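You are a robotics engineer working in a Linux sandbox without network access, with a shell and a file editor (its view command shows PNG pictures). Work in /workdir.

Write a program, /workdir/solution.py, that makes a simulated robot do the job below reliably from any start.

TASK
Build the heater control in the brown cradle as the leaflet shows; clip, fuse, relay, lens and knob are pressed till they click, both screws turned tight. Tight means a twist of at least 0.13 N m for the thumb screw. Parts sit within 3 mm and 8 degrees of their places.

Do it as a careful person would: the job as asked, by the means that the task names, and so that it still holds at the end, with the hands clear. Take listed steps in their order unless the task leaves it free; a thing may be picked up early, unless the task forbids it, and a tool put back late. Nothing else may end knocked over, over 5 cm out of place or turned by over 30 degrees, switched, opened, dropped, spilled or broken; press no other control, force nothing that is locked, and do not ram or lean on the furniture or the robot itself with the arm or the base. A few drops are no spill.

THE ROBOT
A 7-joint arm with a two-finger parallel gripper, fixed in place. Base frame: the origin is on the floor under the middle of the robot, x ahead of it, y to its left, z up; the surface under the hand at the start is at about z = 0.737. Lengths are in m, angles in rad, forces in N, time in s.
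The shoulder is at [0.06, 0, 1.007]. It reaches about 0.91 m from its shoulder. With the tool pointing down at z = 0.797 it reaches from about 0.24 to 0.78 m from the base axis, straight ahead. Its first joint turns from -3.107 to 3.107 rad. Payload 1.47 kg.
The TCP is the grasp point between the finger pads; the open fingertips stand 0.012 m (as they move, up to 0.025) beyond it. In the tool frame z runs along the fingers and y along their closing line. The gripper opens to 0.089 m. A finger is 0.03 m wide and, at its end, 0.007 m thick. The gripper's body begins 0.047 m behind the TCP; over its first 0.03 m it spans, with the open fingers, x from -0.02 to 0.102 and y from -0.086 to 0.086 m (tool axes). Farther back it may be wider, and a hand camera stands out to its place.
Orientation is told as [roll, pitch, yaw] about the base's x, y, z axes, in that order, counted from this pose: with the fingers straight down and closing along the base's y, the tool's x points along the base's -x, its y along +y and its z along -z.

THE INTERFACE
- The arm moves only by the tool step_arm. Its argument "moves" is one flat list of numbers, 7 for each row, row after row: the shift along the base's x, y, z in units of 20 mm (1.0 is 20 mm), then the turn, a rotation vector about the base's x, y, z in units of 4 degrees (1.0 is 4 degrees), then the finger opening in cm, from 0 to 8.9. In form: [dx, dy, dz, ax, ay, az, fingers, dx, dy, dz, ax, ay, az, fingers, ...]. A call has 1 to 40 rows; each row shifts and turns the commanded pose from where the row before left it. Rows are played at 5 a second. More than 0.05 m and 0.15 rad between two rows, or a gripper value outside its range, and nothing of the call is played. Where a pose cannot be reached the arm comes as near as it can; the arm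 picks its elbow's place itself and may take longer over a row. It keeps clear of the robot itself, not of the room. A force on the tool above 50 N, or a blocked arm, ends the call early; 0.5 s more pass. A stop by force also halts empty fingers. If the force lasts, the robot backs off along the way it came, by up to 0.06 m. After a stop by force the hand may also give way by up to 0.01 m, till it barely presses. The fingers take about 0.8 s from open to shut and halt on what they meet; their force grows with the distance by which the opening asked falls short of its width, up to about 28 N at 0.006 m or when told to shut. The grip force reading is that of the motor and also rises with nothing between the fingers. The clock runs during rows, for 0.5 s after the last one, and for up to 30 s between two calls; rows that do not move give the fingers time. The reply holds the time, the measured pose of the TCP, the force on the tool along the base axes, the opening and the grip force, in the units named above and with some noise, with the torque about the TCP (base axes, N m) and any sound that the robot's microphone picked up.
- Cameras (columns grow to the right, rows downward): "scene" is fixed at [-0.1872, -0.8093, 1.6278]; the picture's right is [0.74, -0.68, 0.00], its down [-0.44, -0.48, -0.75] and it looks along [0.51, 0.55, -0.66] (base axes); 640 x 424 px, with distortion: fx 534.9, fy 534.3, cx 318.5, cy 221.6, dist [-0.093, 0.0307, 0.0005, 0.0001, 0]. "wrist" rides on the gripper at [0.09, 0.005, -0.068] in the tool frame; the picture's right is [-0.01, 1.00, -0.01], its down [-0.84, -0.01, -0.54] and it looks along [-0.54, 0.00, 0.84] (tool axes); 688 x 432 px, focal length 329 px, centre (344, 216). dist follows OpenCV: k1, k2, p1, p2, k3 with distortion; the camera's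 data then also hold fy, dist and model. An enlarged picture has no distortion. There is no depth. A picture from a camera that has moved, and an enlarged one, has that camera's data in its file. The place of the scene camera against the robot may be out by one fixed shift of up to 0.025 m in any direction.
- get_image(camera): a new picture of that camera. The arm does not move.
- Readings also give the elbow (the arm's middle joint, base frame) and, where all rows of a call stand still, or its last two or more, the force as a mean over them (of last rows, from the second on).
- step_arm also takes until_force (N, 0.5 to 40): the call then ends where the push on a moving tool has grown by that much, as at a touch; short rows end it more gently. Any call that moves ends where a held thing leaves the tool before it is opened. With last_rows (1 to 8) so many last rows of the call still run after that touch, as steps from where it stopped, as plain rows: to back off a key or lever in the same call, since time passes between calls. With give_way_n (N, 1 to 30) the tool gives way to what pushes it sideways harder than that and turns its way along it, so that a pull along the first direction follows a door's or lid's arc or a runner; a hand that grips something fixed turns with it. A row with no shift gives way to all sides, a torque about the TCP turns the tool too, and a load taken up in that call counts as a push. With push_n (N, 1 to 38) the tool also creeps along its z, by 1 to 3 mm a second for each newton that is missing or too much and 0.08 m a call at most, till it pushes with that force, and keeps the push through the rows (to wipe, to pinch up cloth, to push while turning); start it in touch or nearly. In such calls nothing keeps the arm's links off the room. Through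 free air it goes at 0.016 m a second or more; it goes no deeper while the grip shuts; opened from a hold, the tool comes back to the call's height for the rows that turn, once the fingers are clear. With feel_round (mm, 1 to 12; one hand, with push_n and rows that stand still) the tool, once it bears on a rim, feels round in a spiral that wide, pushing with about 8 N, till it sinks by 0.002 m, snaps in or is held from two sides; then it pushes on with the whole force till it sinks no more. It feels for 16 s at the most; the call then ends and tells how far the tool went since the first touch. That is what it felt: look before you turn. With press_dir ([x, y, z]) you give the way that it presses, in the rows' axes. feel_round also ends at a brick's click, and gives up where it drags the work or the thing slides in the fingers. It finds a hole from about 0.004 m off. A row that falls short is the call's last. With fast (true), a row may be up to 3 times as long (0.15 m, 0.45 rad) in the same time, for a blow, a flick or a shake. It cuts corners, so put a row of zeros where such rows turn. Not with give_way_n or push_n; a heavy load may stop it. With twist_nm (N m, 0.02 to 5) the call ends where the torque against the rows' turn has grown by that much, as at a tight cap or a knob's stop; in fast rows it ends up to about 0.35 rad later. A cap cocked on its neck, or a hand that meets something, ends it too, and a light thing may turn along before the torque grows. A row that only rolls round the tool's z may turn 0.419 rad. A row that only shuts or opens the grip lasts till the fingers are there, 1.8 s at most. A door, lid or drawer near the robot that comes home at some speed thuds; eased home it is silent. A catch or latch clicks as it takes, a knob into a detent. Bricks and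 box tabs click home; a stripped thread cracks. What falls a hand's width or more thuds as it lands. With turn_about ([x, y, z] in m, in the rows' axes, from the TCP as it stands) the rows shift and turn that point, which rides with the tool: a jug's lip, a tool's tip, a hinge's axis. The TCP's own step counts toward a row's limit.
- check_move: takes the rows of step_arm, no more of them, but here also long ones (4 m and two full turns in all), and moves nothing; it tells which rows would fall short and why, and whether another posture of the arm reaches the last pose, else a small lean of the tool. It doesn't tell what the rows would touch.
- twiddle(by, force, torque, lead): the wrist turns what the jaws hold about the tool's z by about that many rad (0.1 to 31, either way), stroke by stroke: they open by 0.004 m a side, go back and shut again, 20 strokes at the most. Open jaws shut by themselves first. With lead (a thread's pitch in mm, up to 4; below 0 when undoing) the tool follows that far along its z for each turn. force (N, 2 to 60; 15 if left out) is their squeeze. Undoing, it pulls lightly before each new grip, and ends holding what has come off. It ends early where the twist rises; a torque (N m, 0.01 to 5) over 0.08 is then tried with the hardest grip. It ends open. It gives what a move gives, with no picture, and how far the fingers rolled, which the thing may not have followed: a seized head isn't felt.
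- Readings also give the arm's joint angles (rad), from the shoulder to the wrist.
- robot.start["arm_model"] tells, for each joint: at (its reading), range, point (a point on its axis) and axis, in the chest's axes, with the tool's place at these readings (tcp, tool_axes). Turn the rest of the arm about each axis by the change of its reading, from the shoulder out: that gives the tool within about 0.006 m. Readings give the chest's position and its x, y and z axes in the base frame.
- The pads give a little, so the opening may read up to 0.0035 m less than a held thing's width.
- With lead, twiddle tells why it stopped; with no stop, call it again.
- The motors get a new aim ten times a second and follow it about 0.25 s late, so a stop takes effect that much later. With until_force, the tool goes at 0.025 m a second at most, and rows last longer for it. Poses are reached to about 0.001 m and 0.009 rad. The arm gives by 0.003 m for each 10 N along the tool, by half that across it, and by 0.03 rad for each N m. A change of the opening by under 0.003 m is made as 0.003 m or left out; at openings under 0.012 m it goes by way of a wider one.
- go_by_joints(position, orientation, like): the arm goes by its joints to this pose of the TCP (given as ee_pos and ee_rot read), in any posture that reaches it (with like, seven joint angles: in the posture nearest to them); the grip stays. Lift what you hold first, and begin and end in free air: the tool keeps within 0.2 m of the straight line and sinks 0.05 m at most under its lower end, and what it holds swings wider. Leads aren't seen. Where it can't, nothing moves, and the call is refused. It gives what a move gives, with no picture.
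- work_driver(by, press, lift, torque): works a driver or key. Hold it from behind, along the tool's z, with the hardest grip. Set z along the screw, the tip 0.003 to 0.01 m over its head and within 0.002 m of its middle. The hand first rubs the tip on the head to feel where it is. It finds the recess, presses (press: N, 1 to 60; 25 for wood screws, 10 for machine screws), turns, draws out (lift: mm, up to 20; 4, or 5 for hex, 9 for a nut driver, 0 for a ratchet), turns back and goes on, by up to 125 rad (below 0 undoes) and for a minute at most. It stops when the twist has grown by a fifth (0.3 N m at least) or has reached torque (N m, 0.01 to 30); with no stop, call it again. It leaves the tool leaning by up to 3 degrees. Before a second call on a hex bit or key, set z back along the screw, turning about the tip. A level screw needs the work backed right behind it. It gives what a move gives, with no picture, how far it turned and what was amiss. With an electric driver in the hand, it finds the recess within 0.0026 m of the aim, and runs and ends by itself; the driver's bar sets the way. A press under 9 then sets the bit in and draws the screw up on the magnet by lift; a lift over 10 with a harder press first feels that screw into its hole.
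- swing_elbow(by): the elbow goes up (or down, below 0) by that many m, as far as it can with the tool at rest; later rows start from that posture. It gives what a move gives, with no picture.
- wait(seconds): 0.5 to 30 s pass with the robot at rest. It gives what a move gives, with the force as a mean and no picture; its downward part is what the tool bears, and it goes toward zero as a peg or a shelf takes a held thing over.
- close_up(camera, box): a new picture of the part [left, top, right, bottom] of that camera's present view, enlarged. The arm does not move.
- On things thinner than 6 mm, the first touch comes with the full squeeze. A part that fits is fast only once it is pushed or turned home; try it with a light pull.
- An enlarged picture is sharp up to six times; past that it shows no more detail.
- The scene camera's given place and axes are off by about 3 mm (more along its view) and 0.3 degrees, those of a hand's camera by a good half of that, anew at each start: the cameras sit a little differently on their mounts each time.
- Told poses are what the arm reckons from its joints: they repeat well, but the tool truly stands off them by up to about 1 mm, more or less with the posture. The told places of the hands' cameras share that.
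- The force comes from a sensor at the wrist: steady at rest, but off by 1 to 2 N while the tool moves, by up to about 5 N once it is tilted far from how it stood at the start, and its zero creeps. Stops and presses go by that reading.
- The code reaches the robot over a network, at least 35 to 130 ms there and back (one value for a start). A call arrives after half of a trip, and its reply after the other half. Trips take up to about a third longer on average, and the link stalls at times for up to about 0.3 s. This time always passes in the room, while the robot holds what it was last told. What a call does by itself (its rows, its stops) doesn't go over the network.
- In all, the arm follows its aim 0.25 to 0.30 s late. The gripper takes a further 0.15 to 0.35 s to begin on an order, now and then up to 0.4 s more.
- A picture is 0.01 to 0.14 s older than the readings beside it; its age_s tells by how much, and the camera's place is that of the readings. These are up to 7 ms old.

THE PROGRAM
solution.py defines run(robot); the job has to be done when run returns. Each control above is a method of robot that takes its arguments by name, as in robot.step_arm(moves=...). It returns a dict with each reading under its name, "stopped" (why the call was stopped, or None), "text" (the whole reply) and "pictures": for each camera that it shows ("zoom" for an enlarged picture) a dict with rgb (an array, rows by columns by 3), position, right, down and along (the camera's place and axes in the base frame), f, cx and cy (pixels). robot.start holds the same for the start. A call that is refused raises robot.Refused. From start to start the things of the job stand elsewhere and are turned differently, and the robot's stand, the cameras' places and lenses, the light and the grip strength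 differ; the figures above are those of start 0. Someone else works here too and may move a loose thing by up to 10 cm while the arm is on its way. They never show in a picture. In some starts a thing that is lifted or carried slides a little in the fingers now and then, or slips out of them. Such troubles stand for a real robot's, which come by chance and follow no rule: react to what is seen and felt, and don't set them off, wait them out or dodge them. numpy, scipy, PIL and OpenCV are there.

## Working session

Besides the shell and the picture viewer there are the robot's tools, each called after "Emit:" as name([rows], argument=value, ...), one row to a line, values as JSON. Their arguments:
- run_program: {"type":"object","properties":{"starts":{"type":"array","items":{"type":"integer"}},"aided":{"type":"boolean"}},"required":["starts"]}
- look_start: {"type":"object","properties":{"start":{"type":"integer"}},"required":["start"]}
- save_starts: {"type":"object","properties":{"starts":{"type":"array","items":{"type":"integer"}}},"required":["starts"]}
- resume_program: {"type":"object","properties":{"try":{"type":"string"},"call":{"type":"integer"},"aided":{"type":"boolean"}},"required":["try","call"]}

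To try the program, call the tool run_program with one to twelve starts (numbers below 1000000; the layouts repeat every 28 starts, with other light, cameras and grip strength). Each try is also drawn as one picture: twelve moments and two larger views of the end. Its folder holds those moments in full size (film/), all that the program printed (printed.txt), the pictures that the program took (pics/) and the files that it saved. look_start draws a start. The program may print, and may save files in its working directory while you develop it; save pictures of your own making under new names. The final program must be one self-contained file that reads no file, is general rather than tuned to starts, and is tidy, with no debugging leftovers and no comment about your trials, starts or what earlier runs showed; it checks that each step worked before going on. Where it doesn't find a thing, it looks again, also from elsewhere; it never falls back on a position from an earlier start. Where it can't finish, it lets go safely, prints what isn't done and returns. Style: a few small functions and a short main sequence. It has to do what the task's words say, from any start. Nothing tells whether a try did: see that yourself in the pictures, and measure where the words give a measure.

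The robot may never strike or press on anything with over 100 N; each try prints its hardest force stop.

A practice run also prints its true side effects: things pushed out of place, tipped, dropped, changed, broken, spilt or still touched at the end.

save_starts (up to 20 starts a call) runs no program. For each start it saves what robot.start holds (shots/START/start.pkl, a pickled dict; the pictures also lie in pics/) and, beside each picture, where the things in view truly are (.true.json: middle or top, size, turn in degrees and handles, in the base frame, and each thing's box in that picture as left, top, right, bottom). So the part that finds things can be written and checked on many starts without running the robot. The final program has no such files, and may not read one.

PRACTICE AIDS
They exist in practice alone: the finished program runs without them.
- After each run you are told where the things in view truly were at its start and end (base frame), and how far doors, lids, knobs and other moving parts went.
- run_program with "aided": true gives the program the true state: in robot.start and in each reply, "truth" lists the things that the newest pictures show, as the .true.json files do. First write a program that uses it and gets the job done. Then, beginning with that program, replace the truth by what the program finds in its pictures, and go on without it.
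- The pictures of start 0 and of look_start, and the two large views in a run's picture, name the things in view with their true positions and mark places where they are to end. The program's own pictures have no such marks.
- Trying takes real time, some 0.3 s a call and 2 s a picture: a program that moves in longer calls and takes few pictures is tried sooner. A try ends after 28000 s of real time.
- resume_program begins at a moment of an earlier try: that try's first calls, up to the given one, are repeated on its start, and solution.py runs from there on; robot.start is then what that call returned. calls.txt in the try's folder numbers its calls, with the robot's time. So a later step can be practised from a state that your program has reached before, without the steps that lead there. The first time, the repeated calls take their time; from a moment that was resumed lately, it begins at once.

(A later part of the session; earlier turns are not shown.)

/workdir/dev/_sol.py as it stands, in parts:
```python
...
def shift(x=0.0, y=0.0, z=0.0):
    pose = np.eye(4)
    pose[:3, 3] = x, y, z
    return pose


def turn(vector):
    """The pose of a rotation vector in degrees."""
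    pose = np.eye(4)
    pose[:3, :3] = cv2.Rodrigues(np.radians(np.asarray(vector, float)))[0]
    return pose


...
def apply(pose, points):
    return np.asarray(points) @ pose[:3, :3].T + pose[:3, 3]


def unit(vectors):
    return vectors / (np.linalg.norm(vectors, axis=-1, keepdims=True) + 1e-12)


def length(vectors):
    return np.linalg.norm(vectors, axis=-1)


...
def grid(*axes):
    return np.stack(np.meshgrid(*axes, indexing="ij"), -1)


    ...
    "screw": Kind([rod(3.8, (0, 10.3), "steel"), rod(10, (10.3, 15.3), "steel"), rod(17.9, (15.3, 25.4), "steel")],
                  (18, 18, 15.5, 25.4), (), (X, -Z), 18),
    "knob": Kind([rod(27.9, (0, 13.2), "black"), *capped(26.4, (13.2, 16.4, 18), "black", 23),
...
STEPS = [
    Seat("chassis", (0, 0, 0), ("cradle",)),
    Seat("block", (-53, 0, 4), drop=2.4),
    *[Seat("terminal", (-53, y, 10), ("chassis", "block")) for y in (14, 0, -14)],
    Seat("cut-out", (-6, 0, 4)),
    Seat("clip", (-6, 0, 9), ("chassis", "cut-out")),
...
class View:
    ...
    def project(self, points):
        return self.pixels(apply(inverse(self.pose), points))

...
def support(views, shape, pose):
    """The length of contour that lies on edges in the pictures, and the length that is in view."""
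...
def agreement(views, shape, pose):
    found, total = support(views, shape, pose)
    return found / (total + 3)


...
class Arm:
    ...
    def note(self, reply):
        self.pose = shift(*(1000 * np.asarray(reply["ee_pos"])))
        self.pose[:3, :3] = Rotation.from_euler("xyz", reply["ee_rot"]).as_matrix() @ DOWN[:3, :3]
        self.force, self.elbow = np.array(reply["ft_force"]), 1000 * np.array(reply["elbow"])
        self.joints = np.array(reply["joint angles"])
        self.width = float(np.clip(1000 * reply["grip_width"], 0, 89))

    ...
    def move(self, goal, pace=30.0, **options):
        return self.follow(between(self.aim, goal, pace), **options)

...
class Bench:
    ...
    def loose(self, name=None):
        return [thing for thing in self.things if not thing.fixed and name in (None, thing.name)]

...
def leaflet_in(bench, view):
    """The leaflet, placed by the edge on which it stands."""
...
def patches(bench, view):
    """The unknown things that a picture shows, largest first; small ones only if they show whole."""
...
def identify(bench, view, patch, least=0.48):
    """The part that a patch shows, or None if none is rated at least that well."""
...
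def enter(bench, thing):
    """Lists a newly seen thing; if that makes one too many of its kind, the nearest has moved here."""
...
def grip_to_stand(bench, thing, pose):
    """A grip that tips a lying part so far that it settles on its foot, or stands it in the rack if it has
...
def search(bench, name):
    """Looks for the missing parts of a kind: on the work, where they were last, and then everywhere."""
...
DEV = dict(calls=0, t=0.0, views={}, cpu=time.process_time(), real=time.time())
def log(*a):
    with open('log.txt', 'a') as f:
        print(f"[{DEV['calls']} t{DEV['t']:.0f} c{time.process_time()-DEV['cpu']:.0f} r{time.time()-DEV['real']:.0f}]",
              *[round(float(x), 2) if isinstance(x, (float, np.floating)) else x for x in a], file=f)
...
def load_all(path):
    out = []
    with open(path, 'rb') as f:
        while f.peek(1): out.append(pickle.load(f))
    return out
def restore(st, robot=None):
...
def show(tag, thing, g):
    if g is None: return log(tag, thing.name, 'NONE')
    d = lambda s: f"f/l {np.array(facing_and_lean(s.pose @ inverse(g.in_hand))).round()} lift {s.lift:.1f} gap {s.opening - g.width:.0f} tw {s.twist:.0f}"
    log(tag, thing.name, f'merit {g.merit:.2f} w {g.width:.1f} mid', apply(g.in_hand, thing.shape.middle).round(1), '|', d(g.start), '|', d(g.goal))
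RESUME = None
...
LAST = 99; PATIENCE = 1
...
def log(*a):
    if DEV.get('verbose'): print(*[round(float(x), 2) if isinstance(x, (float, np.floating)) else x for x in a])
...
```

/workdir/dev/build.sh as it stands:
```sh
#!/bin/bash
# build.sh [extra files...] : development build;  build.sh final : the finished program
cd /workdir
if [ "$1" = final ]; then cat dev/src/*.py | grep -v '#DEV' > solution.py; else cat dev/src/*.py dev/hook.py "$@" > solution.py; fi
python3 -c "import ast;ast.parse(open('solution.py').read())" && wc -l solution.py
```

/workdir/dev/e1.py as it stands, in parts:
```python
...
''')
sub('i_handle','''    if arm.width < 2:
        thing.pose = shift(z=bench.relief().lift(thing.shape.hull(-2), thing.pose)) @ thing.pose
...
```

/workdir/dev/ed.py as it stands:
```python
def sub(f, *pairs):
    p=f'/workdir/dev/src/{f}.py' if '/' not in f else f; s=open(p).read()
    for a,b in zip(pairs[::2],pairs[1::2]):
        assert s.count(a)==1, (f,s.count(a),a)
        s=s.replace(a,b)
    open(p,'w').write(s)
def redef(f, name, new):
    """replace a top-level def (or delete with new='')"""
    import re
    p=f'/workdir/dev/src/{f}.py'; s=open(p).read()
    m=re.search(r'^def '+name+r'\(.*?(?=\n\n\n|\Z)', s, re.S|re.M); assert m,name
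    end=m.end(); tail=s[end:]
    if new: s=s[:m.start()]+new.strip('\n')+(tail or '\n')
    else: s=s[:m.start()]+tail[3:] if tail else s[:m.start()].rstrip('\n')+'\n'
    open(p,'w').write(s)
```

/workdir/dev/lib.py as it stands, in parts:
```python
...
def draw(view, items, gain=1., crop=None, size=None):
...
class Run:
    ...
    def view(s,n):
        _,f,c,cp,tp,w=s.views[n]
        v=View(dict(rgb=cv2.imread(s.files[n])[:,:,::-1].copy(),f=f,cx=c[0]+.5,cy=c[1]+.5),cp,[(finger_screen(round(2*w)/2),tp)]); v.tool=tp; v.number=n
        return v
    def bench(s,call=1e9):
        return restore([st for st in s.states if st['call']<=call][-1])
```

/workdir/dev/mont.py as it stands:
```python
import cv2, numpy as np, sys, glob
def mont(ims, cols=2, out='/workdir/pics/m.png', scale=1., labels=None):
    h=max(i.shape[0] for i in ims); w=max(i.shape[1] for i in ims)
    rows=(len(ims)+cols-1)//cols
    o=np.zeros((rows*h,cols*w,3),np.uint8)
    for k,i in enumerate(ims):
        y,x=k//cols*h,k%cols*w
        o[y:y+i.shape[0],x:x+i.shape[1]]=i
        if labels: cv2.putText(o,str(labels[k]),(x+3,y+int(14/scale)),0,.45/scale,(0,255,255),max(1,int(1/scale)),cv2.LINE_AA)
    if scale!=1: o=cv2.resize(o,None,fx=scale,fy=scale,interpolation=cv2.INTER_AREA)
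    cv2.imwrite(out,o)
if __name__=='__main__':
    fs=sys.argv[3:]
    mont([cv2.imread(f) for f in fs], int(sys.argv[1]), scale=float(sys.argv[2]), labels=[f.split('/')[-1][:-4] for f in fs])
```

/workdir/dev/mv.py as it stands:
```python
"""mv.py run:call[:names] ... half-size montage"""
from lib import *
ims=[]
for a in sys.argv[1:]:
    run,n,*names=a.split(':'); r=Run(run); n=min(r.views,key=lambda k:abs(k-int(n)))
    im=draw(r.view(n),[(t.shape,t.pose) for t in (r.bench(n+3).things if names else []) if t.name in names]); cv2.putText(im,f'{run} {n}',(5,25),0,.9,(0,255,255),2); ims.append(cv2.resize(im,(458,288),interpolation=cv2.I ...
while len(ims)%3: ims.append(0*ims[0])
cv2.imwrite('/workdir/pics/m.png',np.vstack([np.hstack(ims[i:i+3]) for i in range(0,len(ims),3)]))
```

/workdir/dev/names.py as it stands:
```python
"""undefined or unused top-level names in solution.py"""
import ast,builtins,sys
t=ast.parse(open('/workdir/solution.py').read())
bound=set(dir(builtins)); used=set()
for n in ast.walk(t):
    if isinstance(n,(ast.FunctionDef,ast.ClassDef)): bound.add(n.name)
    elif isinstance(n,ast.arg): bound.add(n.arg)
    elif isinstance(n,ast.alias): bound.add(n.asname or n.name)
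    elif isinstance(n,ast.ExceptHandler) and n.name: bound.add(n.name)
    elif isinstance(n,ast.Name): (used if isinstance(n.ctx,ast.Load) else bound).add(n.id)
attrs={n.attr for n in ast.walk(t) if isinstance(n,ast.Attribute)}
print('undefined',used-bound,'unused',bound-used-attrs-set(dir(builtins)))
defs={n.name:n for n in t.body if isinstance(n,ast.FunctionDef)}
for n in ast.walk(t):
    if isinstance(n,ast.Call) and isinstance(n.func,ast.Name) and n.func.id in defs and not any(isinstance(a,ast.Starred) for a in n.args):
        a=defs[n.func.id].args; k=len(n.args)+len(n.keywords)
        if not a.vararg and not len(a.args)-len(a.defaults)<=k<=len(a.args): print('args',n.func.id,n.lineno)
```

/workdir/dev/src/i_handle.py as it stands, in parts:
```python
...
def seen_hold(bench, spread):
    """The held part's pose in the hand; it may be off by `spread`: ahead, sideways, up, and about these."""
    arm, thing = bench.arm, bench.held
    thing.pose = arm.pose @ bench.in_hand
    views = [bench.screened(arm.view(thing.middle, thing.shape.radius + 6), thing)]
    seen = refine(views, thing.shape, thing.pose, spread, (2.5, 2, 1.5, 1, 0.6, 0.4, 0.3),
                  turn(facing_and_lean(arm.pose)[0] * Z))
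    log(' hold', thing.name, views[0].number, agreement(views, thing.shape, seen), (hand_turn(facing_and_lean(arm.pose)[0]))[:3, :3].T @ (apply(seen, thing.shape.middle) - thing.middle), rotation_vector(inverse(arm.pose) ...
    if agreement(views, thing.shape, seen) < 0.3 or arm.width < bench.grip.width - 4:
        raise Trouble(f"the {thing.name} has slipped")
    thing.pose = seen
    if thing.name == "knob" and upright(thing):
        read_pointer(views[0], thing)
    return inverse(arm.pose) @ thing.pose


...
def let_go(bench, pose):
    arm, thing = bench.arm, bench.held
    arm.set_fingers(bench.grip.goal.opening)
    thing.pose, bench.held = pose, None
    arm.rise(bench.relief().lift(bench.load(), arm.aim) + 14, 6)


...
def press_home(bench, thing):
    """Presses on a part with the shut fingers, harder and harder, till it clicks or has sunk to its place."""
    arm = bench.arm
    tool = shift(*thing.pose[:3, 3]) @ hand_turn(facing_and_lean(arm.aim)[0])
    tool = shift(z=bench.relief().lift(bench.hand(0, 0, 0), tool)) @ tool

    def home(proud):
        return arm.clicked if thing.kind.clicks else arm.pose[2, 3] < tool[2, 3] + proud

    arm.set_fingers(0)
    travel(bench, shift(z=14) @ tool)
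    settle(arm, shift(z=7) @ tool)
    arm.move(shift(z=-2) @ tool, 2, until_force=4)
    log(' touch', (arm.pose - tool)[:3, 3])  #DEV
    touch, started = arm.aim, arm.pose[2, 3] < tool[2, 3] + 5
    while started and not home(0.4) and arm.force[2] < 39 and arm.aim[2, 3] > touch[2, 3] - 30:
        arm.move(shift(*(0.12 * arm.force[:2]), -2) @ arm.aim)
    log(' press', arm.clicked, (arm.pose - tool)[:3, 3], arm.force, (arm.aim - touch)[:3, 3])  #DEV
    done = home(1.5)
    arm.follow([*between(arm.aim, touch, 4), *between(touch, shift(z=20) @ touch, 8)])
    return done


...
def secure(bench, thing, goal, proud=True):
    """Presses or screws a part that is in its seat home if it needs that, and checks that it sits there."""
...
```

```bash
cd /workdir/dev; ./sm '046*' | sed -E 's/rack [0-9]+ ([0-9.]+) \[[^]]*\] \[[^]]*\]/rack \1/; s/ \(-?0\.[0-9]\)//g' | cut -c1-520; for r in 046_start28 046_start49; do for n in $(awk '/^=== /{n=$2} /passed its limit/{print n}' ../runs/$r/text.txt); do ./tx $r $((n-2)) $((n)) 130 | grep -v '^$';  ./lg $r $((n-14)) 'SAVE|settle|identify' | head -5; done; done
```

```text
046_start27 t1496 c91 r1656 rack 0.8|chas p p|bloc <141 block has moved> <143 block is not where it was>|term|term|term|cut-|clip p (1.2) P21(-0.4)|capa|rela p (1.3) P28(-0.0)|fuse p (1.1) P11(-0.1)|grom (2.6) P17(-0.2)|grom (2.3) P10(-0.2)|plun|spin|lamp|cove|scre r (5.0)|scre p r (4.8)|lens P21(0.3)|knob (1.4) P33(-0.0) seat[0.2, 0.2, 0.1, 0.8]
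046_start28 t1461 c89 r1543 rack 0.79|chas|bloc|term|term|term p p|cut-|clip p (1.2) P25(-0.5)|capa (3.4) P0(-0.4)|rela <331 relay has moved> <333 relay is not where it was> p p (1.0) P28(-0.2)|fuse p (1.1) P15(-0.2)|grom (2.5) P4(-0.5)|grom (2.3) P13(-0.2)|plun x2(0.6)|spin|lamp|cove|scre r (4.2)|scre r (4.2) seat[-1.7, 0.5, 0.1, 0.3]|lens P13(-0.1)|knob (1.2) P24(-0.3) seat[-0.5, -0.8, 0.1, 0.4]
046_start29 t1633 c89 r1728 rack 0.83|chas|bloc|term|term|term|cut-|clip p p (1.4) P18(-0.3)|capa|rela p (1.2) P26(-0.3)|fuse <373 arm stopped on its way (stopped in r> p (3.5) P10(0.1)|grom (2.5) P13(0.1)|grom (3.0) P17(-0.2)|plun x2(-0.6)|spin|lamp (-1.3)|cove|scre p r <618 screw has slipped> p <624 screw is not where it was> p <655 screw has slipped> p r r (5.6)|scre r (6.0)|lens P18(0.0)|knob (1.5) P24(-0.3) seat[0.3, -0.3, 0.1, 0.5]
046_start30 t1555 c96 r1680 rack 0.8|chas|bloc|term|term|term|cut-|clip p p (1.1) P20(-0.5)|capa|rela p p (3.1) P31(-0.6)|fuse p (3.2) P5(-0.1)|grom (3.0) P20(-0.5)|grom (2.6) P39(2.1) P28(-0.6)|plun x2(-0.4)|spin|lamp|cove D D D D|scre r (3.9)|scre p r (4.1)|lens P13(0.0)|knob (1.3) P28(-0.8) seat[0.1, 0.3, 0.0, 0.9]
046_start31 t1742 c104 r1863 rack 0.18 rack 68 0.83 [273.57 -80.9 -0.04] [ 0.01 -0.02 -0.02]|chas p p|bloc (3.5) P1(-0.1)|term x2(-0.2)|term|term x3(-0.8)|cut- x2(-0.1)|clip <265 clip has moved> <267 clip is not where it was> p (1.2) P17(-0.1)|capa (3.0) P4(-0.1)|rela p p (1.1) P27(-0.1)|fuse p <439 arm stopped on its way (stopped in r> p (1.1) P13(-0.1)|grom (2.7) P41(2.0) P16(-0.4)|grom (2.6) P18(-0.2)|plun x3(-0.5)|spin|lamp|cove|scre p r (5.0)|scre r (5.0)|lens p P21(0.9)|knob (1.0) P26(-0.4) seat[0.0, 0.1, 0.1
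046_start49 t1592 c110 r1765 rack 0.81|chas p p|bloc (1.1) P0(-0.1)|term|term|term|cut-|clip p (1.1) P20(-0.3)|capa|rela p (1.1) P30(-0.2)|fuse p p (1.2) P14(-0.1)|grom (2.8) P2(-0.1)|grom (3.1) P1(-0.0)|plun|spin p|lamp x3(0.1)|cove p|scre <632 screw has slipped> p r (5.1)|scre r (5.4)|lens p p P28(0.2)|knob (1.2) P20(-0.1) seat[0.2, -0.4, 0.1, 0.7]
046_start50 t1588 c99 r1762 rack 0.83|chas|bloc <129 block has moved> <131 block is not where it was> x2(0.9)|term|term|term|cut-|clip p (1.6) P27(-0.3)|capa|rela p (1.3) P30(-0.3)|fuse p P9(-0.1)|grom (2.3) P16(-0.4)|grom p (2.9) P19(-0.1)|plun x2(-0.2)|spin|lamp|cove|scre r (6.5)|scre p r (4.4)|lens P14(0.1)|knob p (1.4) P31(-0.3) seat[0.4, 1.1, 0.1, 1.3]
046_start52 t1449 c90 r1576 rack 0.83|chas|bloc|term x3(-0.1)|term|term|cut-|clip p (1.2) P25(-0.4)|capa|rela p (3.5) P27(-0.3)|fuse p P10(-0.1)|grom (2.6) P19(-0.1)|grom (2.2) P10(-0.2)|plun|spin p|lamp|cove|scre r (4.2)|scre p r (3.7)|lens P16(0.1)|knob (1.7) P26(0.0) seat[-0.1, 0.3, 0.1, 0.8]
=== 487  {} 1   time: 761.1 pos: [0.4731 -0.0109 0.7923] rot: [-0.011 0.002 1.508] F: [-7.5 0.7 30.2] w: 0.0 ff: 22.0 q: [0.131 0.
=== 488  {} 1   time: 761.9 pos: [0.4726 -0.0109 0.7922] rot: [-0.012 0.002 1.508] F: [-8.7 -0.6 34.3] w: 0.0 ff: 22.2 q: [0.131 0
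=== 489  {} 1   time: 762.9 pos: [0.4723 -0.0107 0.7898] rot: [-0.012 0.002 1.508] F: [-2.3 0.8 3.5] w: 0.0 ff: 21.5 q: [0.133 0.1
479 touch [.96 .14 2.51]
489 press False [-.24 .54 -.49] [-2.3 .8 3.5] [-.32 .55 -3.12]
491 there grommet 491 .79 1.0
491 seat grommet [.29 .4 .06] .59
495 grip grommet merit .70 w 21.3 mid [-6. -. 23.3] | f/l [-126. .] lift .0 gap 8 tw -14 | f/l [-184. -.] lift 1.7 gap 8 tw -21
=== 469  {} 1   time: 740.4 pos: [0.2191 0.4947 0.7945] rot: [0.008 0.009 -0.701] F: [-2.4 -7.1 27.8] w: 0.0 ff: 21.8 q: [1.669 0.
=== 470  {} 1   time: 741.1 pos: [0.2191 0.4946 0.7944] rot: [0.01 0.011 -0.702] F: [-2.5 -5.0 23.7] w: 0.0 ff: 21.9 q: [1.669 0.4
=== 471  {} 1   time: 741.7 pos: [0.2189 0.4944 0.7921] rot: [0.009 0.011 -0.7] F: [-0.9 -0.4 2.1] w: 0.0 ff: 22.8 q: [1.662 0.445
461 touch [.16 .57 2.66]
471 press False [.46 .57 -.14] [-.9 -.4 2.1] [.43 .5 -2.71]
473 there grommet 473 .87 .99
473 seat grommet [.42 .84 -.] .28
477 grip grommet merit .63 w 21.9 mid [-6. -. 23.2] | f/l [-64. .] lift .0 gap 8 tw -27 | f/l [-130. -.] lift 2.0 gap 8 tw 2
=== 501  {} 1   time: 779.8 pos: [0.3558 0.3793 0.7948] rot: [0.0 0.005 -2.274] F: [-4.8 -4.8 22.8] w: 0.0 ff: 21.6 q: [1.527 0.37
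=== 502  {} 1   time: 780.6 pos: [0.3555 0.379 0.7947] rot: [0.0 0.009 -2.276] F: [-5.0 -6.1 26.4] w: 0.0 ff: 22.3 q: [1.527 0.377
=== 503  {} 1   time: 781.5 pos: [0.3553 0.3787 0.7922] rot: [0.003 0.009 -2.276] F: [-0.7 0.6 0.6] w: 0.0 ff: 22.2 q: [1.524 0.37
489 down 0 [-.21 -.2 3.13] [-1.1 .1 .8]
495 touch [.32 .38 2.99]
503 press False [-.28 -.32 -.01] [-.7 .6 .6] [-.31 -.36 -3.11]
505 there grommet 505 .88 .99
505 seat grommet [-.18 .04 -.02] .58
```

```bash
cd /workdir/dev && cat > pr.py <<'E'
import re,glob,sys,numpy as np
np.set_printoptions(precision=2,suppress=True,linewidth=200)
rows=[];G=[]
for d in sorted(sum((glob.glob('../runs/'+p) for p in sys.argv[1:]),[])):
    T={}
    for blk in open(d+'/text.txt').read().split('=== ')[1:]:
        p=re.search(r'ee_pos: (\[.*\])',blk); f=re.search(r'ft_force: (\[.*\])',blk)
        if p: T[int(blk.split()[0])]=(np.array(eval(p[1]))*1000,np.array(eval(f[1])))
    for l in open(d+'/log.txt'):
        m=re.match(r'\[(\d+) [^]]*\] *(.*)',l)
        if not m: continue
        n,t=int(m[1]),m[2]
        if t.startswith('SAVE before'): name=t[12:]
        if t.startswith('touch'): n0=n
        if t.startswith('press'):
            v=np.array([float(x) for x in re.findall(r'-?\d+\.?\d*',t)]); p=T[n][0][:2]-(60,0); R=np.hypot(*p); r=p/R; tn=np.array([-r[1],r[0]])
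            if v[5]>15: rows.append([R,v[3:5]@r,v[3:5]@tn,v[5],v[6:8]@r,v[6:8]@tn,v[8]-(T[n][0]-T[n0][0])[2]])
            if name=='grommet':
                k=max(range(n0,n+1),key=lambda k:T[k][1][2]); F=T[k][1]; G.append((round(F[2]),round(F[:2]@r),round(F[:2]@tn)))
A=np.array(rows); print(len(A))
for lo,hi in ((0,440),(440,490),(490,700)):
    B=A[(A[:,0]>lo)&(A[:,0]<=hi)]
    if len(B)>4:
        c=np.linalg.lstsq(np.c_[B[:,1],B[:,3],np.ones(len(B))],B[:,[4,6]],rcond=None)[0]
        print(lo,hi,len(B),'mean',B.mean(0),'sd',B.std(0)[1:3],'fit',c.T.ravel())
print(*sorted(G))
E
python3 pr.py '04[2-6]*' | sed 's/, /,/g'
```

```text
132
0 440 24 mean [417.56  -6.77   0.13  26.94  -2.91  -0.07 -11.32] sd [1.08 0.56] fit [ 0.02 -0.21  2.72 -0.52 -0.59  1.06]
440 490 24 mean [475.17  -6.38   0.02  24.33  -2.6    0.15 -11.06] sd [1.39 0.48] fit [-0.05 -0.22  2.38 -0.52 -0.66  1.65]
490 700 84 mean [532.86  -6.48  -0.1   27.88  -3.97   0.03 -15.11] sd [1.58 0.51] fit [-0.09 -0.25  2.46 -0.35 -0.69  1.91]
(9,-2,0) (10,-4,0) (10,-4,0) (10,-4,0) (10,-2,-1) (11,-4,-1) (11,-3,0) (11,-3,0) (12,-3,-1) (12,-3,1) (13,-4,-1) (13,-4,1) (13,-3,0) (14,-4,0) (14,-2,-1) (15,-5,0) (15,-4,0) (16,-5,0) (16,-5,0) (16,-4,0) (17,-5,-1) (17,-5,0) (17,-5,0) (17,-4,0) (18,-4,1) (19,-5,-1) (20,-6,0) (21,-7,0) (21,-7,0) (22,-7,0) (22,-7,1) (22,-6,0) (26,-8,0) (26,-7,0) (27,-4,0) (28,-7,0) (29,-8,0) (30,-8,-1) (30,-8,0) (30,-8,0) (30,-6,1) (31,-8,1) (32,-8,0) (33,-8,0) (34,-9,-1) (34,-9,0) (39,-7,0) (41,-8,0)
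```

```bash
cd /workdir/dev && cat > e.py <<'E'
from ed import *
sub('i_handle','''till it clicks or has sunk to its place."""''','''till it clicks or has sunk to its place.
    The arm bends outward as it presses, so its aim is drawn in to keep the push straight."""''',
'''        arm.move(shift(*(0.12 * arm.force[:2]), -2) @ arm.aim)
''','''        arm.move(shift(*(0.12 * arm.force[:2] + 0.75 * unit((arm.shoulder - thing.middle)[:2])), -2) @ arm.aim)
''')
E
python3 e.py; for r in 046_start49 046_start31 046_start28; do grep "SAVE \(in\|before\) \(grommet\|relay\)" ../runs/$r/log.txt | awk '{printf "%s %s %s; ", $1,$6,$7}'; echo; done; cat > y.py <<'E'
PATIENCE=10; LAST=12
def begin(robot, _b=begin):
    global RESUME
    for r in ('046_start49','046_start31','046_start28','046_start30'):
        for s in load_all(f'/workdir/runs/{r}/states.pkl'):
            if length(s['joints'] - robot.start['joint angles']) < 0.01 and s['tag'] == 'in grommet': RESUME = (r, s['call'])
    b = _b(robot); thing, goal = b.held, DEV['goal']
    b.seat = STEPS[sum(t.fixed for t in b.things) - 3]
    let_go(b, goal); secure(b, thing, goal); thing.pose, thing.fixed = goal, True
    return b
E
./build.sh dev/y.py
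```

```text
[323 before relay; [357 in relay; [435 before grommet; [452 in grommet; [473 before grommet; [489 in grommet; 
[346 before relay; [392 in relay; [490 before grommet; [509 in grommet; [545 before grommet; [563 in grommet; 
[323 before relay; [392 in relay; [455 before grommet; [473 in grommet; [491 before grommet; [507 in grommet; 
2251 solution.py
```

Emit:
resume_program(try="046_start49", call=452)

```text
start 49: the program ran to its end; ended at 786 s after 50 calls; force stops 0; side effects: none; picture: runs/047_start49/film.png
truly, at the start (base frame, m): grey chassis middle [0.547, 0.236, 0.758], turned -37.0 degrees; ceramic terminal block middle [0.245, 0.617, 0.746], turned 27.0 degrees; brass terminal middle [0.647, 0.322, 0.75], turned 25.0 degrees; brass terminal middle [0.571, 0.384, 0.75], turned 26.0 degrees; brass terminal middle [0.267, 0.459, 0.756], turned 124.0 degrees; bimetal cut-out middle [0.084, 0.556, 0.748], turned 31.0 degrees; yellow capacitor middle [0.195, 0.285, 0.749], turned 160.0 degrees; cord grommet middle [0.14, 0.349, 0.748], turned -155.0 degrees; cord grommet middle [0.071, 0.443, 0.748], turned 26.0 degrees; neon lamp middle [0.255, 0.516, 0.764], turned -177.0 degrees; white cam spindle middle [0.027, 0.779, 0.766], turned 66.0 degrees; green reset plunger middle [0.44, 0.235, 0.769], turned -40.0 degrees; cream cover middle [0.231, 0.794, 0.753], turned 44.0 degrees; copper saddle clip middle [-0.065, 0.699, 0.745], turned -48.0 degrees; red fuse carrier middle [0.225, 0.355, 0.744], turned 77.0 degrees; blue relay middle [0.164, 0.573, 0.748], turned 46.0 degrees
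truly, at the end (base frame, m): grey chassis middle [0.287, 0.436, 0.764], turned -40.0 degrees; ceramic terminal block middle [0.245, 0.472, 0.756], turned -40.0 degrees; brass terminal middle [0.235, 0.461, 0.766], turned 140.0 degrees; brass terminal middle [0.245, 0.472, 0.766], turned -40.0 degrees; brass terminal middle [0.254, 0.483, 0.766], turned 140.0 degrees; bimetal cut-out middle [0.282, 0.44, 0.759], turned -40.0 degrees; yellow capacitor middle [0.311, 0.437, 0.759], turned 140.0 degrees; cord grommet middle [0.214, 0.497, 0.759], turned 140.0 degrees; cord grommet middle [0.36, 0.375, 0.759], turned -40.0 degrees; neon lamp middle [0.378, 0.508, 0.752], turned 163.0 degrees; white cam spindle middle [0.027, 0.779, 0.766], turned 66.0 degrees; green reset plunger middle [0.44, 0.235, 0.769], turned -40.0 degrees; cream cover middle [0.231, 0.794, 0.753], turned 44.0 degrees; copper saddle clip middle [0.282, 0.44, 0.762], turned 140.0 degrees; red fuse carrier middle [0.265, 0.455, 0.76], turned -40.0 degrees; blue relay middle [0.295, 0.417, 0.762], turned -40.0 degrees
ALL DONE
```

```bash
cd /workdir/dev && ./lg 047_start49 0 'SAVE|identify|settle|take|shut|hold|host|there' ; python3 pr.py '047*'; ./tx 047_start49 458 472 100 | cut -c1-8,28-100; python3 - <<'E'
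from lib import *
r=Run('046_start49'); ims=[r.view(n).rgb[:,:,::-1] for n in sorted(r.views) if 437<n<475]
ims=[cv2.resize(i,(344,216),interpolation=cv2.INTER_AREA) for i in ims]; ims=[ims[i] for i in (1,2,-2,-1)]
cv2.imwrite('/workdir/pics/m.png',np.hstack(ims))
E
```

```text
459 touch [.06 .17 2.66]
467 press False [-.04 -.73 -.14] [-.2 .4 19.8] [-2.03 -5.38 -14.09]
469 seat grommet [.11 -.46 .07] .35
473 grip grommet merit .63 w 21.9 mid [-6. -. 23.2] | f/l [-64. .] lift .0 gap 8 tw -27 | f/l [-130. -.] lift 2.0 gap 8 tw 2
486 down 0 [.07 .92 2.13] [-1.1 .7 7.]
492 touch [-.61 .41 2.18]
497 press False [-.71 .21 -.42] [-1.3 -.2 13.8] [-3.02 -1.92 -8.21]
499 seat grommet [.34 -.26 .01] .3
502 untwist [.91 . . 1.7 . 1.4 .03] [.87 -.16 .03 1.8 .01 1.49 .03]

=== 458  3   time: 731.1 pos: [0.2184 0.4938 0.7986] rot: [0.002 0.003 -0.698] F:
=== 459  5   time: 732.6 pos: [0.2185 0.494 0.7949] rot: [0.002 0.003 -0.698] F: 
=== 460  pos: [0.2185 0.4939 0.7949] rot: [0.005 0.005 -0.698] F: [0.0 1.8 2.6] w
=== 461  pos: [0.2185 0.4939 0.7948] rot: [0.005 0.005 -0.7] F: [-0.4 -0.1 6.6] w
=== 462  pos: [0.2186 0.494 0.7947] rot: [0.006 0.007 -0.7] F: [-1.3 -1.6 10.3] w
=== 463  pos: [0.2186 0.4939 0.7946] rot: [0.009 0.007 -0.7] F: [-0.8 -1.6 13.1] 
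=== 464  pos: [0.2185 0.4937 0.7945] rot: [0.012 0.009 -0.7] F: [-0.6 -1.0 15.5] 
=== 465  pos: [0.2185 0.4937 0.7945] rot: [0.015 0.01 -0.7] F: [-1.4 -0.8 19.0] w
=== 466  pos: [0.2185 0.4934 0.7932] rot: [0.015 0.01 -0.7] F: [0.0 -0.4 18.1] w:
=== 467  pos: [0.2184 0.4931 0.7921] rot: [0.017 0.014 -0.7] F: [-0.2 0.4 19.8] w
=== 468  pos: [0.2176 0.4929 0.8127] rot: [-0.005 -0.002 -0.7] F: [-0.8 0.4 0.0] 
=== 469  'wrist' 'box': [265.43589589974124 173.01635344919058 409.5904225943834 
=== 470 0 pos: [0.2884 0.4244 0.9229] rot: [-0.002 0.248 -1.749] F: [-0.4 0.7 0.1
=== 471  'wrist' 'box': [157.09332048727794 75.73757093110949 497.5971541099496 2
=== 472 3 pos: [0.0939 0.4271 0.8405] rot: [-0.003 0.243 -0.7] F: [-0.1 0.7 0.1] 
Traceback (most recent call last):
  File "/workdir/dev/pr.py", line 18, in <module>
    if name=='grommet':
       ^^^^
NameError: name 'name' is not defined
```

View /workdir/pics/m.png

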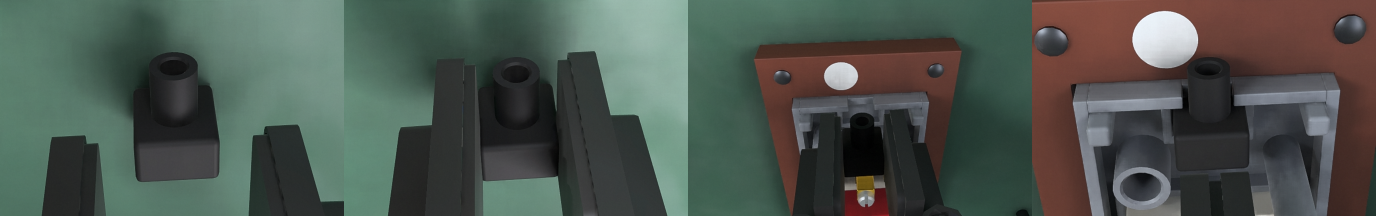

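```bash
cd /workdir/dev && ./lg 046_start29 598 'SAVE|settle' | head -34 | cut -c1-140; ./lg 046_start49 622 'SAVE|settle' | head -8| cut -c1-140; python3 mv.py 046_start29:604 046_start29:611:screw 046_start29:618 046_start29:624 046_start29:655 046_start49:632
```

```text
599 hold screw 599 .76 [-. -.06 .62] [. .57 .] 18.9
600 host rack 600 .71 [.25 -.33 .04] [.03 -.02 -.01]
604 down 0 [.61 -.21 -1.06] [.6 -.1 -.9]
609 identify 609 347 screw [. -. 1.] 7 [.9 .85 .89 1.]
609 grip screw merit .87 w 19.4 mid [-. -. 28.6] | f/l [-50. .] lift .0 gap 8 tw -128 | f/l [-7. .] lift .0 gap 8 tw -124
611 take screw 611 .84 foot 7.43 [.01 -. 1.] [.35 .03 .]
614 shut 18.9 19.37 [-.64 -.11 -.75] [.5 .4 -.5]
615 hold screw 615 .77 [.36 -.66 .] [-.01 . .] 18.9
618 hold screw 618 .28 [-. .03 -.63] [-. 1.48 .01] 18.1
618 TROUBLE the screw has slipped
620 put [.96 -.9 9.45] [.3 .2 .1]
624 there screw 624 .08 .0
624 TROUBLE the screw is not where it was
626 fallen 574 626 .07
631 identify 631 527 screw [-. . -1.] 27 [.7 .75 .93 .9] screw [1. . .] 10 [.52 .58 .93 .81]
633 identify 633 351 screw [-. . -1.] 27 [.8 .7 .92 .96]
633 aside screw merit .38 w 19.4 mid [-7.6 . 14.2] | f/l [-177. -5.] lift 4.7 gap 8 tw 41 | f/l [-210. 66.] lift .7 gap 8 tw 136
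635 take screw 635 .81 foot -.0 [-. . -1.] [-.04 -.08 .]
638 shut 19.2 19.37 [-.08 .3 .18] [.3 -.1 .3]
639 hold screw 639 .84 [-.29 -. -.] [. -.05 .] 19.2
642 put [-.12 .21 -.36] [. .4 3.1]
646 identify 646 426 screw [1. . .] 10 [.47 .43 .85 .83]
646 aside screw merit .49 w 19.4 mid [-9.3 . 22.8] | f/l [-221. -15.] lift 2.3 gap 8 tw 77 | f/l [80. 75.] lift .0 gap 8 tw 140
648 take screw 648 .38 foot .0 [1. . .] [-1.9 .89 .]
651 shut 18.9 19.37 [-.08 -.54 .23] [.2 -.4 .]
652 hold screw 652 .35 [-1.28 -.24 -.] [-.01 .02 -.02] 18.9
655 hold screw 655 .28 [-. .2 1.] [. 1.09 .01] 18.9
655 TROUBLE the screw has slipped
657 put [-.21 .65 -.16] [.2 . .3]
661 identify 661 433 screw [1. . -.] 10 [.46 .45 .81 .87]
661 identify 661 18
661 aside screw merit .45 w 19.4 mid [-9.3 -. 22.8] | f/l [-180. -15.] lift 2.3 gap 8 tw 16 | f/l [80. 75.] lift .0 gap 8 tw 140
663 take screw 663 .37 foot .0 [1. . -.] [-.66 .64 .]
666 shut 18.9 19.37 [.01 -.25 -.31] [.1 . -.3]
625 identify 625 360 screw [1. -. -.] 9 [.74 .8 .94 .98]
625 aside screw merit .45 w 26.4 mid [2.3 -. 17.3] | f/l [-150. -5.] lift 1.5 gap 8 tw 22 | f/l [-120. -5.] lift .0 gap 8 tw 8
628 take screw 628 .88 foot .0 [1. -. -.] [-.22 -.08 .]
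631 shut 26.9 26.44 [-.31 -.15 -.22] [-.9 1.3 .5]
632 hold screw 632 .0 [. . .] [-. . -.] 26.9
632 TROUBLE the screw has slipped
634 put [-.35 .2 .13] [-.7 1. .3]
638 identify 638 354 screw [1. -. .] 9 [.74 .8 .93 .95]
```

View /workdir/pics/m.png

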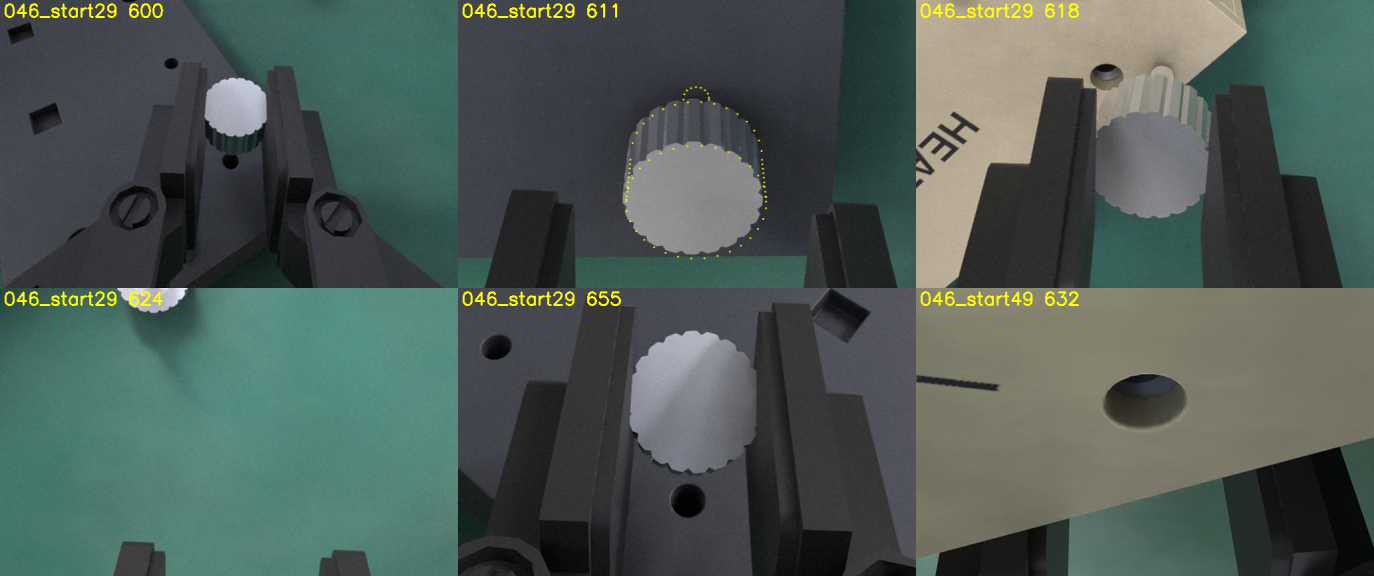

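```bash
cd /workdir/dev && cat > e.py <<'E'
from ed import *
sub('b_kit','(), (X, -Z), 18),','(), (X, -Z, unit(X + 0.46 * Z)), 18),')
sub('i_handle','''    if agreement(views, thing.shape, seen) < 0.3 or arm.width''','''    found, in_view = support(views, thing.shape, seen)
    if found < 0.3 * in_view - 1 or arm.width''')
E
python3 e.py; cat > t1.py <<'E'
from lib import *
DEV['verbose']=1; ims=[]
for run,n in [('046_start29',646),('046_start29',661),('046_start49',625),('046_start49',638)]:
    r=Run(run); b=r.bench(n); b.seat=STEPS[16]
    for t in b.loose('screw'): b.things.remove(t)
    v=r.view(n); p=patches(b,v)[0]; t=identify(b,v,p,.2); ims.append(draw(v,[(t.shape,t.pose)],crop=1.5,size=250)); enter(b,t)
    show('stand',t,grip_to_stand(b,t,t.pose))
cv2.imwrite('/workdir/pics/m.png',np.hstack(ims))
E
python3 t1.py
```

```text
identify 646 426 screw [1. 0. 0.] 2 [0.7  0.83 0.96 0.89] screw [1. 0. 0.] 10 [0.47 0.43 0.85 0.83]
stand screw merit 0.84 w 19.4 mid [-11.    0.   20.6] | f/l [-222.   -5.] lift 0.0 gap 8 tw 90 | f/l [80. 60.] lift 0.0 gap 8 tw 138
identify 661 433 screw [1. 0. 0.] 2 [0.72 0.85 0.97 0.92] screw [ 1.  0. -0.] 10 [0.46 0.45 0.81 0.87]
stand screw merit 0.75 w 19.4 mid [-8.2  0.  22.4] | f/l [-182.  -10.] lift 1.4 gap 8 tw 19 | f/l [-260.   55.] lift 0.0 gap 8 tw 137
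identify 625 360 screw [ 1. -0. -0.] 9 [0.74 0.8  0.94 0.98] screw [ 1. -0.  0.] 2 [0.61 0.6  0.9  0.95]
stand screw NONE
identify 638 354 screw [ 1. -0.  0.] 9 [0.74 0.8  0.93 0.95] screw [ 1. -0.  0.] 2 [0.66 0.69 0.91 0.94]
stand screw merit 0.41 w 18.7 mid [-8.9 -0.  23. ] | f/l [-30. -15.] lift 2.6 gap 8 tw -50 | f/l [-40.  75.] lift 0.0 gap 8 tw -147
```

View /workdir/pics/m.png

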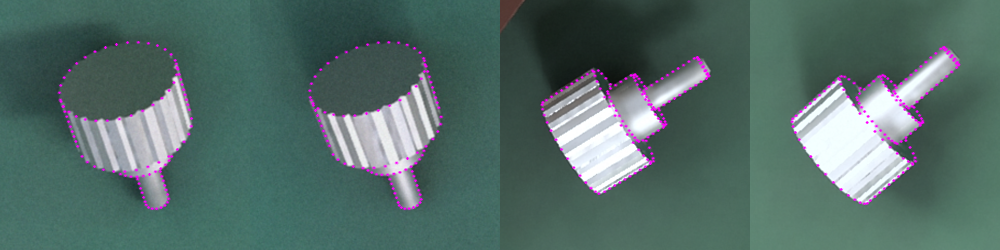

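```bash
cd /workdir/dev && cat > t2.py <<'E'
from lib import *
R={}
for d in sorted(glob.glob('../runs/0[234]*')):
    try:
        r=Run(d.split('/')[-1]); st=[s for s in r.states if s['tag']=='met'][0]; R[int(d.split('start')[1])]=(r,st)
    except Exception: continue
ims={}
for s,(r,st) in sorted(R.items()):
    b=restore(st); v=r.view(st['call']); L=leaflet_in(b,v); k=L.shape.high[0]/200
    P=grid(np.linspace(-220,220,440),0,np.linspace(300,-10,310))[:,0].transpose(1,0,2)*k
    px=v.project(apply(L.pose@turn(-28*X),P)); im=cv2.remap(v.rgb,np.float32(px),None,1).astype(np.float32)
    ims[s]=im/np.percentile(im.reshape(-1,3),85,axis=0)
ref=cv2.imread('/workdir/pics/leaflet.png'); ref=cv2.resize(ref,(440,round(440*ref.shape[0]/ref.shape[1])),interpolation=cv2.INTER_AREA)
sift=cv2.SIFT_create(contrastThreshold=.02); k0,d0=sift.detectAndCompute(ref,None); out=[]; note=[]
for s,im in ims.items():
    u=np.uint8(np.clip(im[:,:,::-1]*225,0,255)); k1,d1=sift.detectAndCompute(u,None)
    m=[a for a,b in cv2.BFMatcher().knnMatch(d1,d0,2) if a.distance<.8*b.distance]
    H,inl=cv2.findHomography(np.float32([k1[a.queryIdx].pt for a in m]),np.float32([k0[a.trainIdx].pt for a in m]),cv2.RANSAC,2.)
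    out.append(cv2.warpPerspective(u,H,ref.shape[1::-1])); note.append((s,int(inl.sum())))
print(note)
A=np.float32(out); A[A.max(-1)<5]=np.nan; med=np.nanmedian(A,0)
ch=lambda x:x-x.mean(-1,keepdims=True)
D=np.array([cv2.GaussianBlur(np.nan_to_num(ch(a)-ch(med)),(0,0),2) for a in A]); worst=np.abs(D).max((1,2,3)); print(np.round(worst))
o=np.argsort(-worst)[:2]; print([note[i] for i in o])
cv2.imwrite('/workdir/pics/m.png',np.hstack([np.uint8(np.nan_to_num(np.nanmean(A,0))),out[o[0]],out[o[1]]]))
E
python3 t2.py 2>&1 | grep -v -i warn
```

```text
  A=np.float32(out); A[A.max(-1)<5]=np.nan; med=np.nanmedian(A,0)
  cv2.imwrite('/workdir/pics/m.png',np.hstack([np.uint8(np.nan_to_num(np.nanmean(A,0))),out[o[0]],out[o[1]]]))
[(0, 177), (1, 129), (2, 231), (3, 329), (4, 241), (5, 193), (6, 205), (7, 237), (8, 250), (9, 229), (10, 294), (11, 247), (12, 209), (13, 192), (14, 209), (15, 197), (16, 226), (17, 167), (18, 146), (19, 181), (20, 222), (21, 254), (22, 275), (23, 249), (24, 246), (25, 221), (26, 289), (27, 223), (28, 252), (29, 232), (30, 261), (31, 292), (49, 261), (50, 249), (52, 211)]
[12. 12. 11. 14.  6.  7.  5.  9.  7.  6.  7. 14.  8.  8.  6. 10.  8.  6. 13. 14. 14. 15.  7.  5. 25.  5. 16.  9.  8.  6. 11.  8. 12. 10.  6.]
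[(24, 246), (26, 289)]
```

View /workdir/pics/m.png

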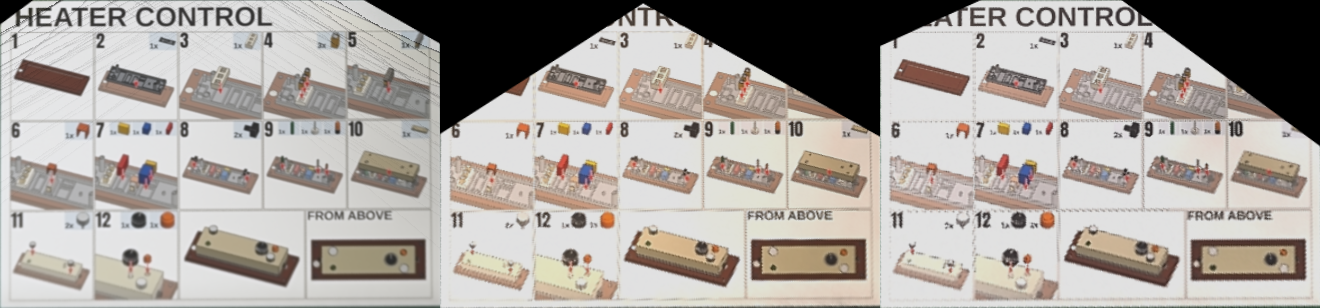

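```bash
cd /workdir/dev && ./build.sh dev/x.py && python3 names.py; df -h /workdir | tail -1
```

```text
2243 solution.py
undefined set() unused {'sys', '_', 'run', 'pose_key', 'os', '__init__'}
/dev/vda        252G  7.1G   75G   9% /
```

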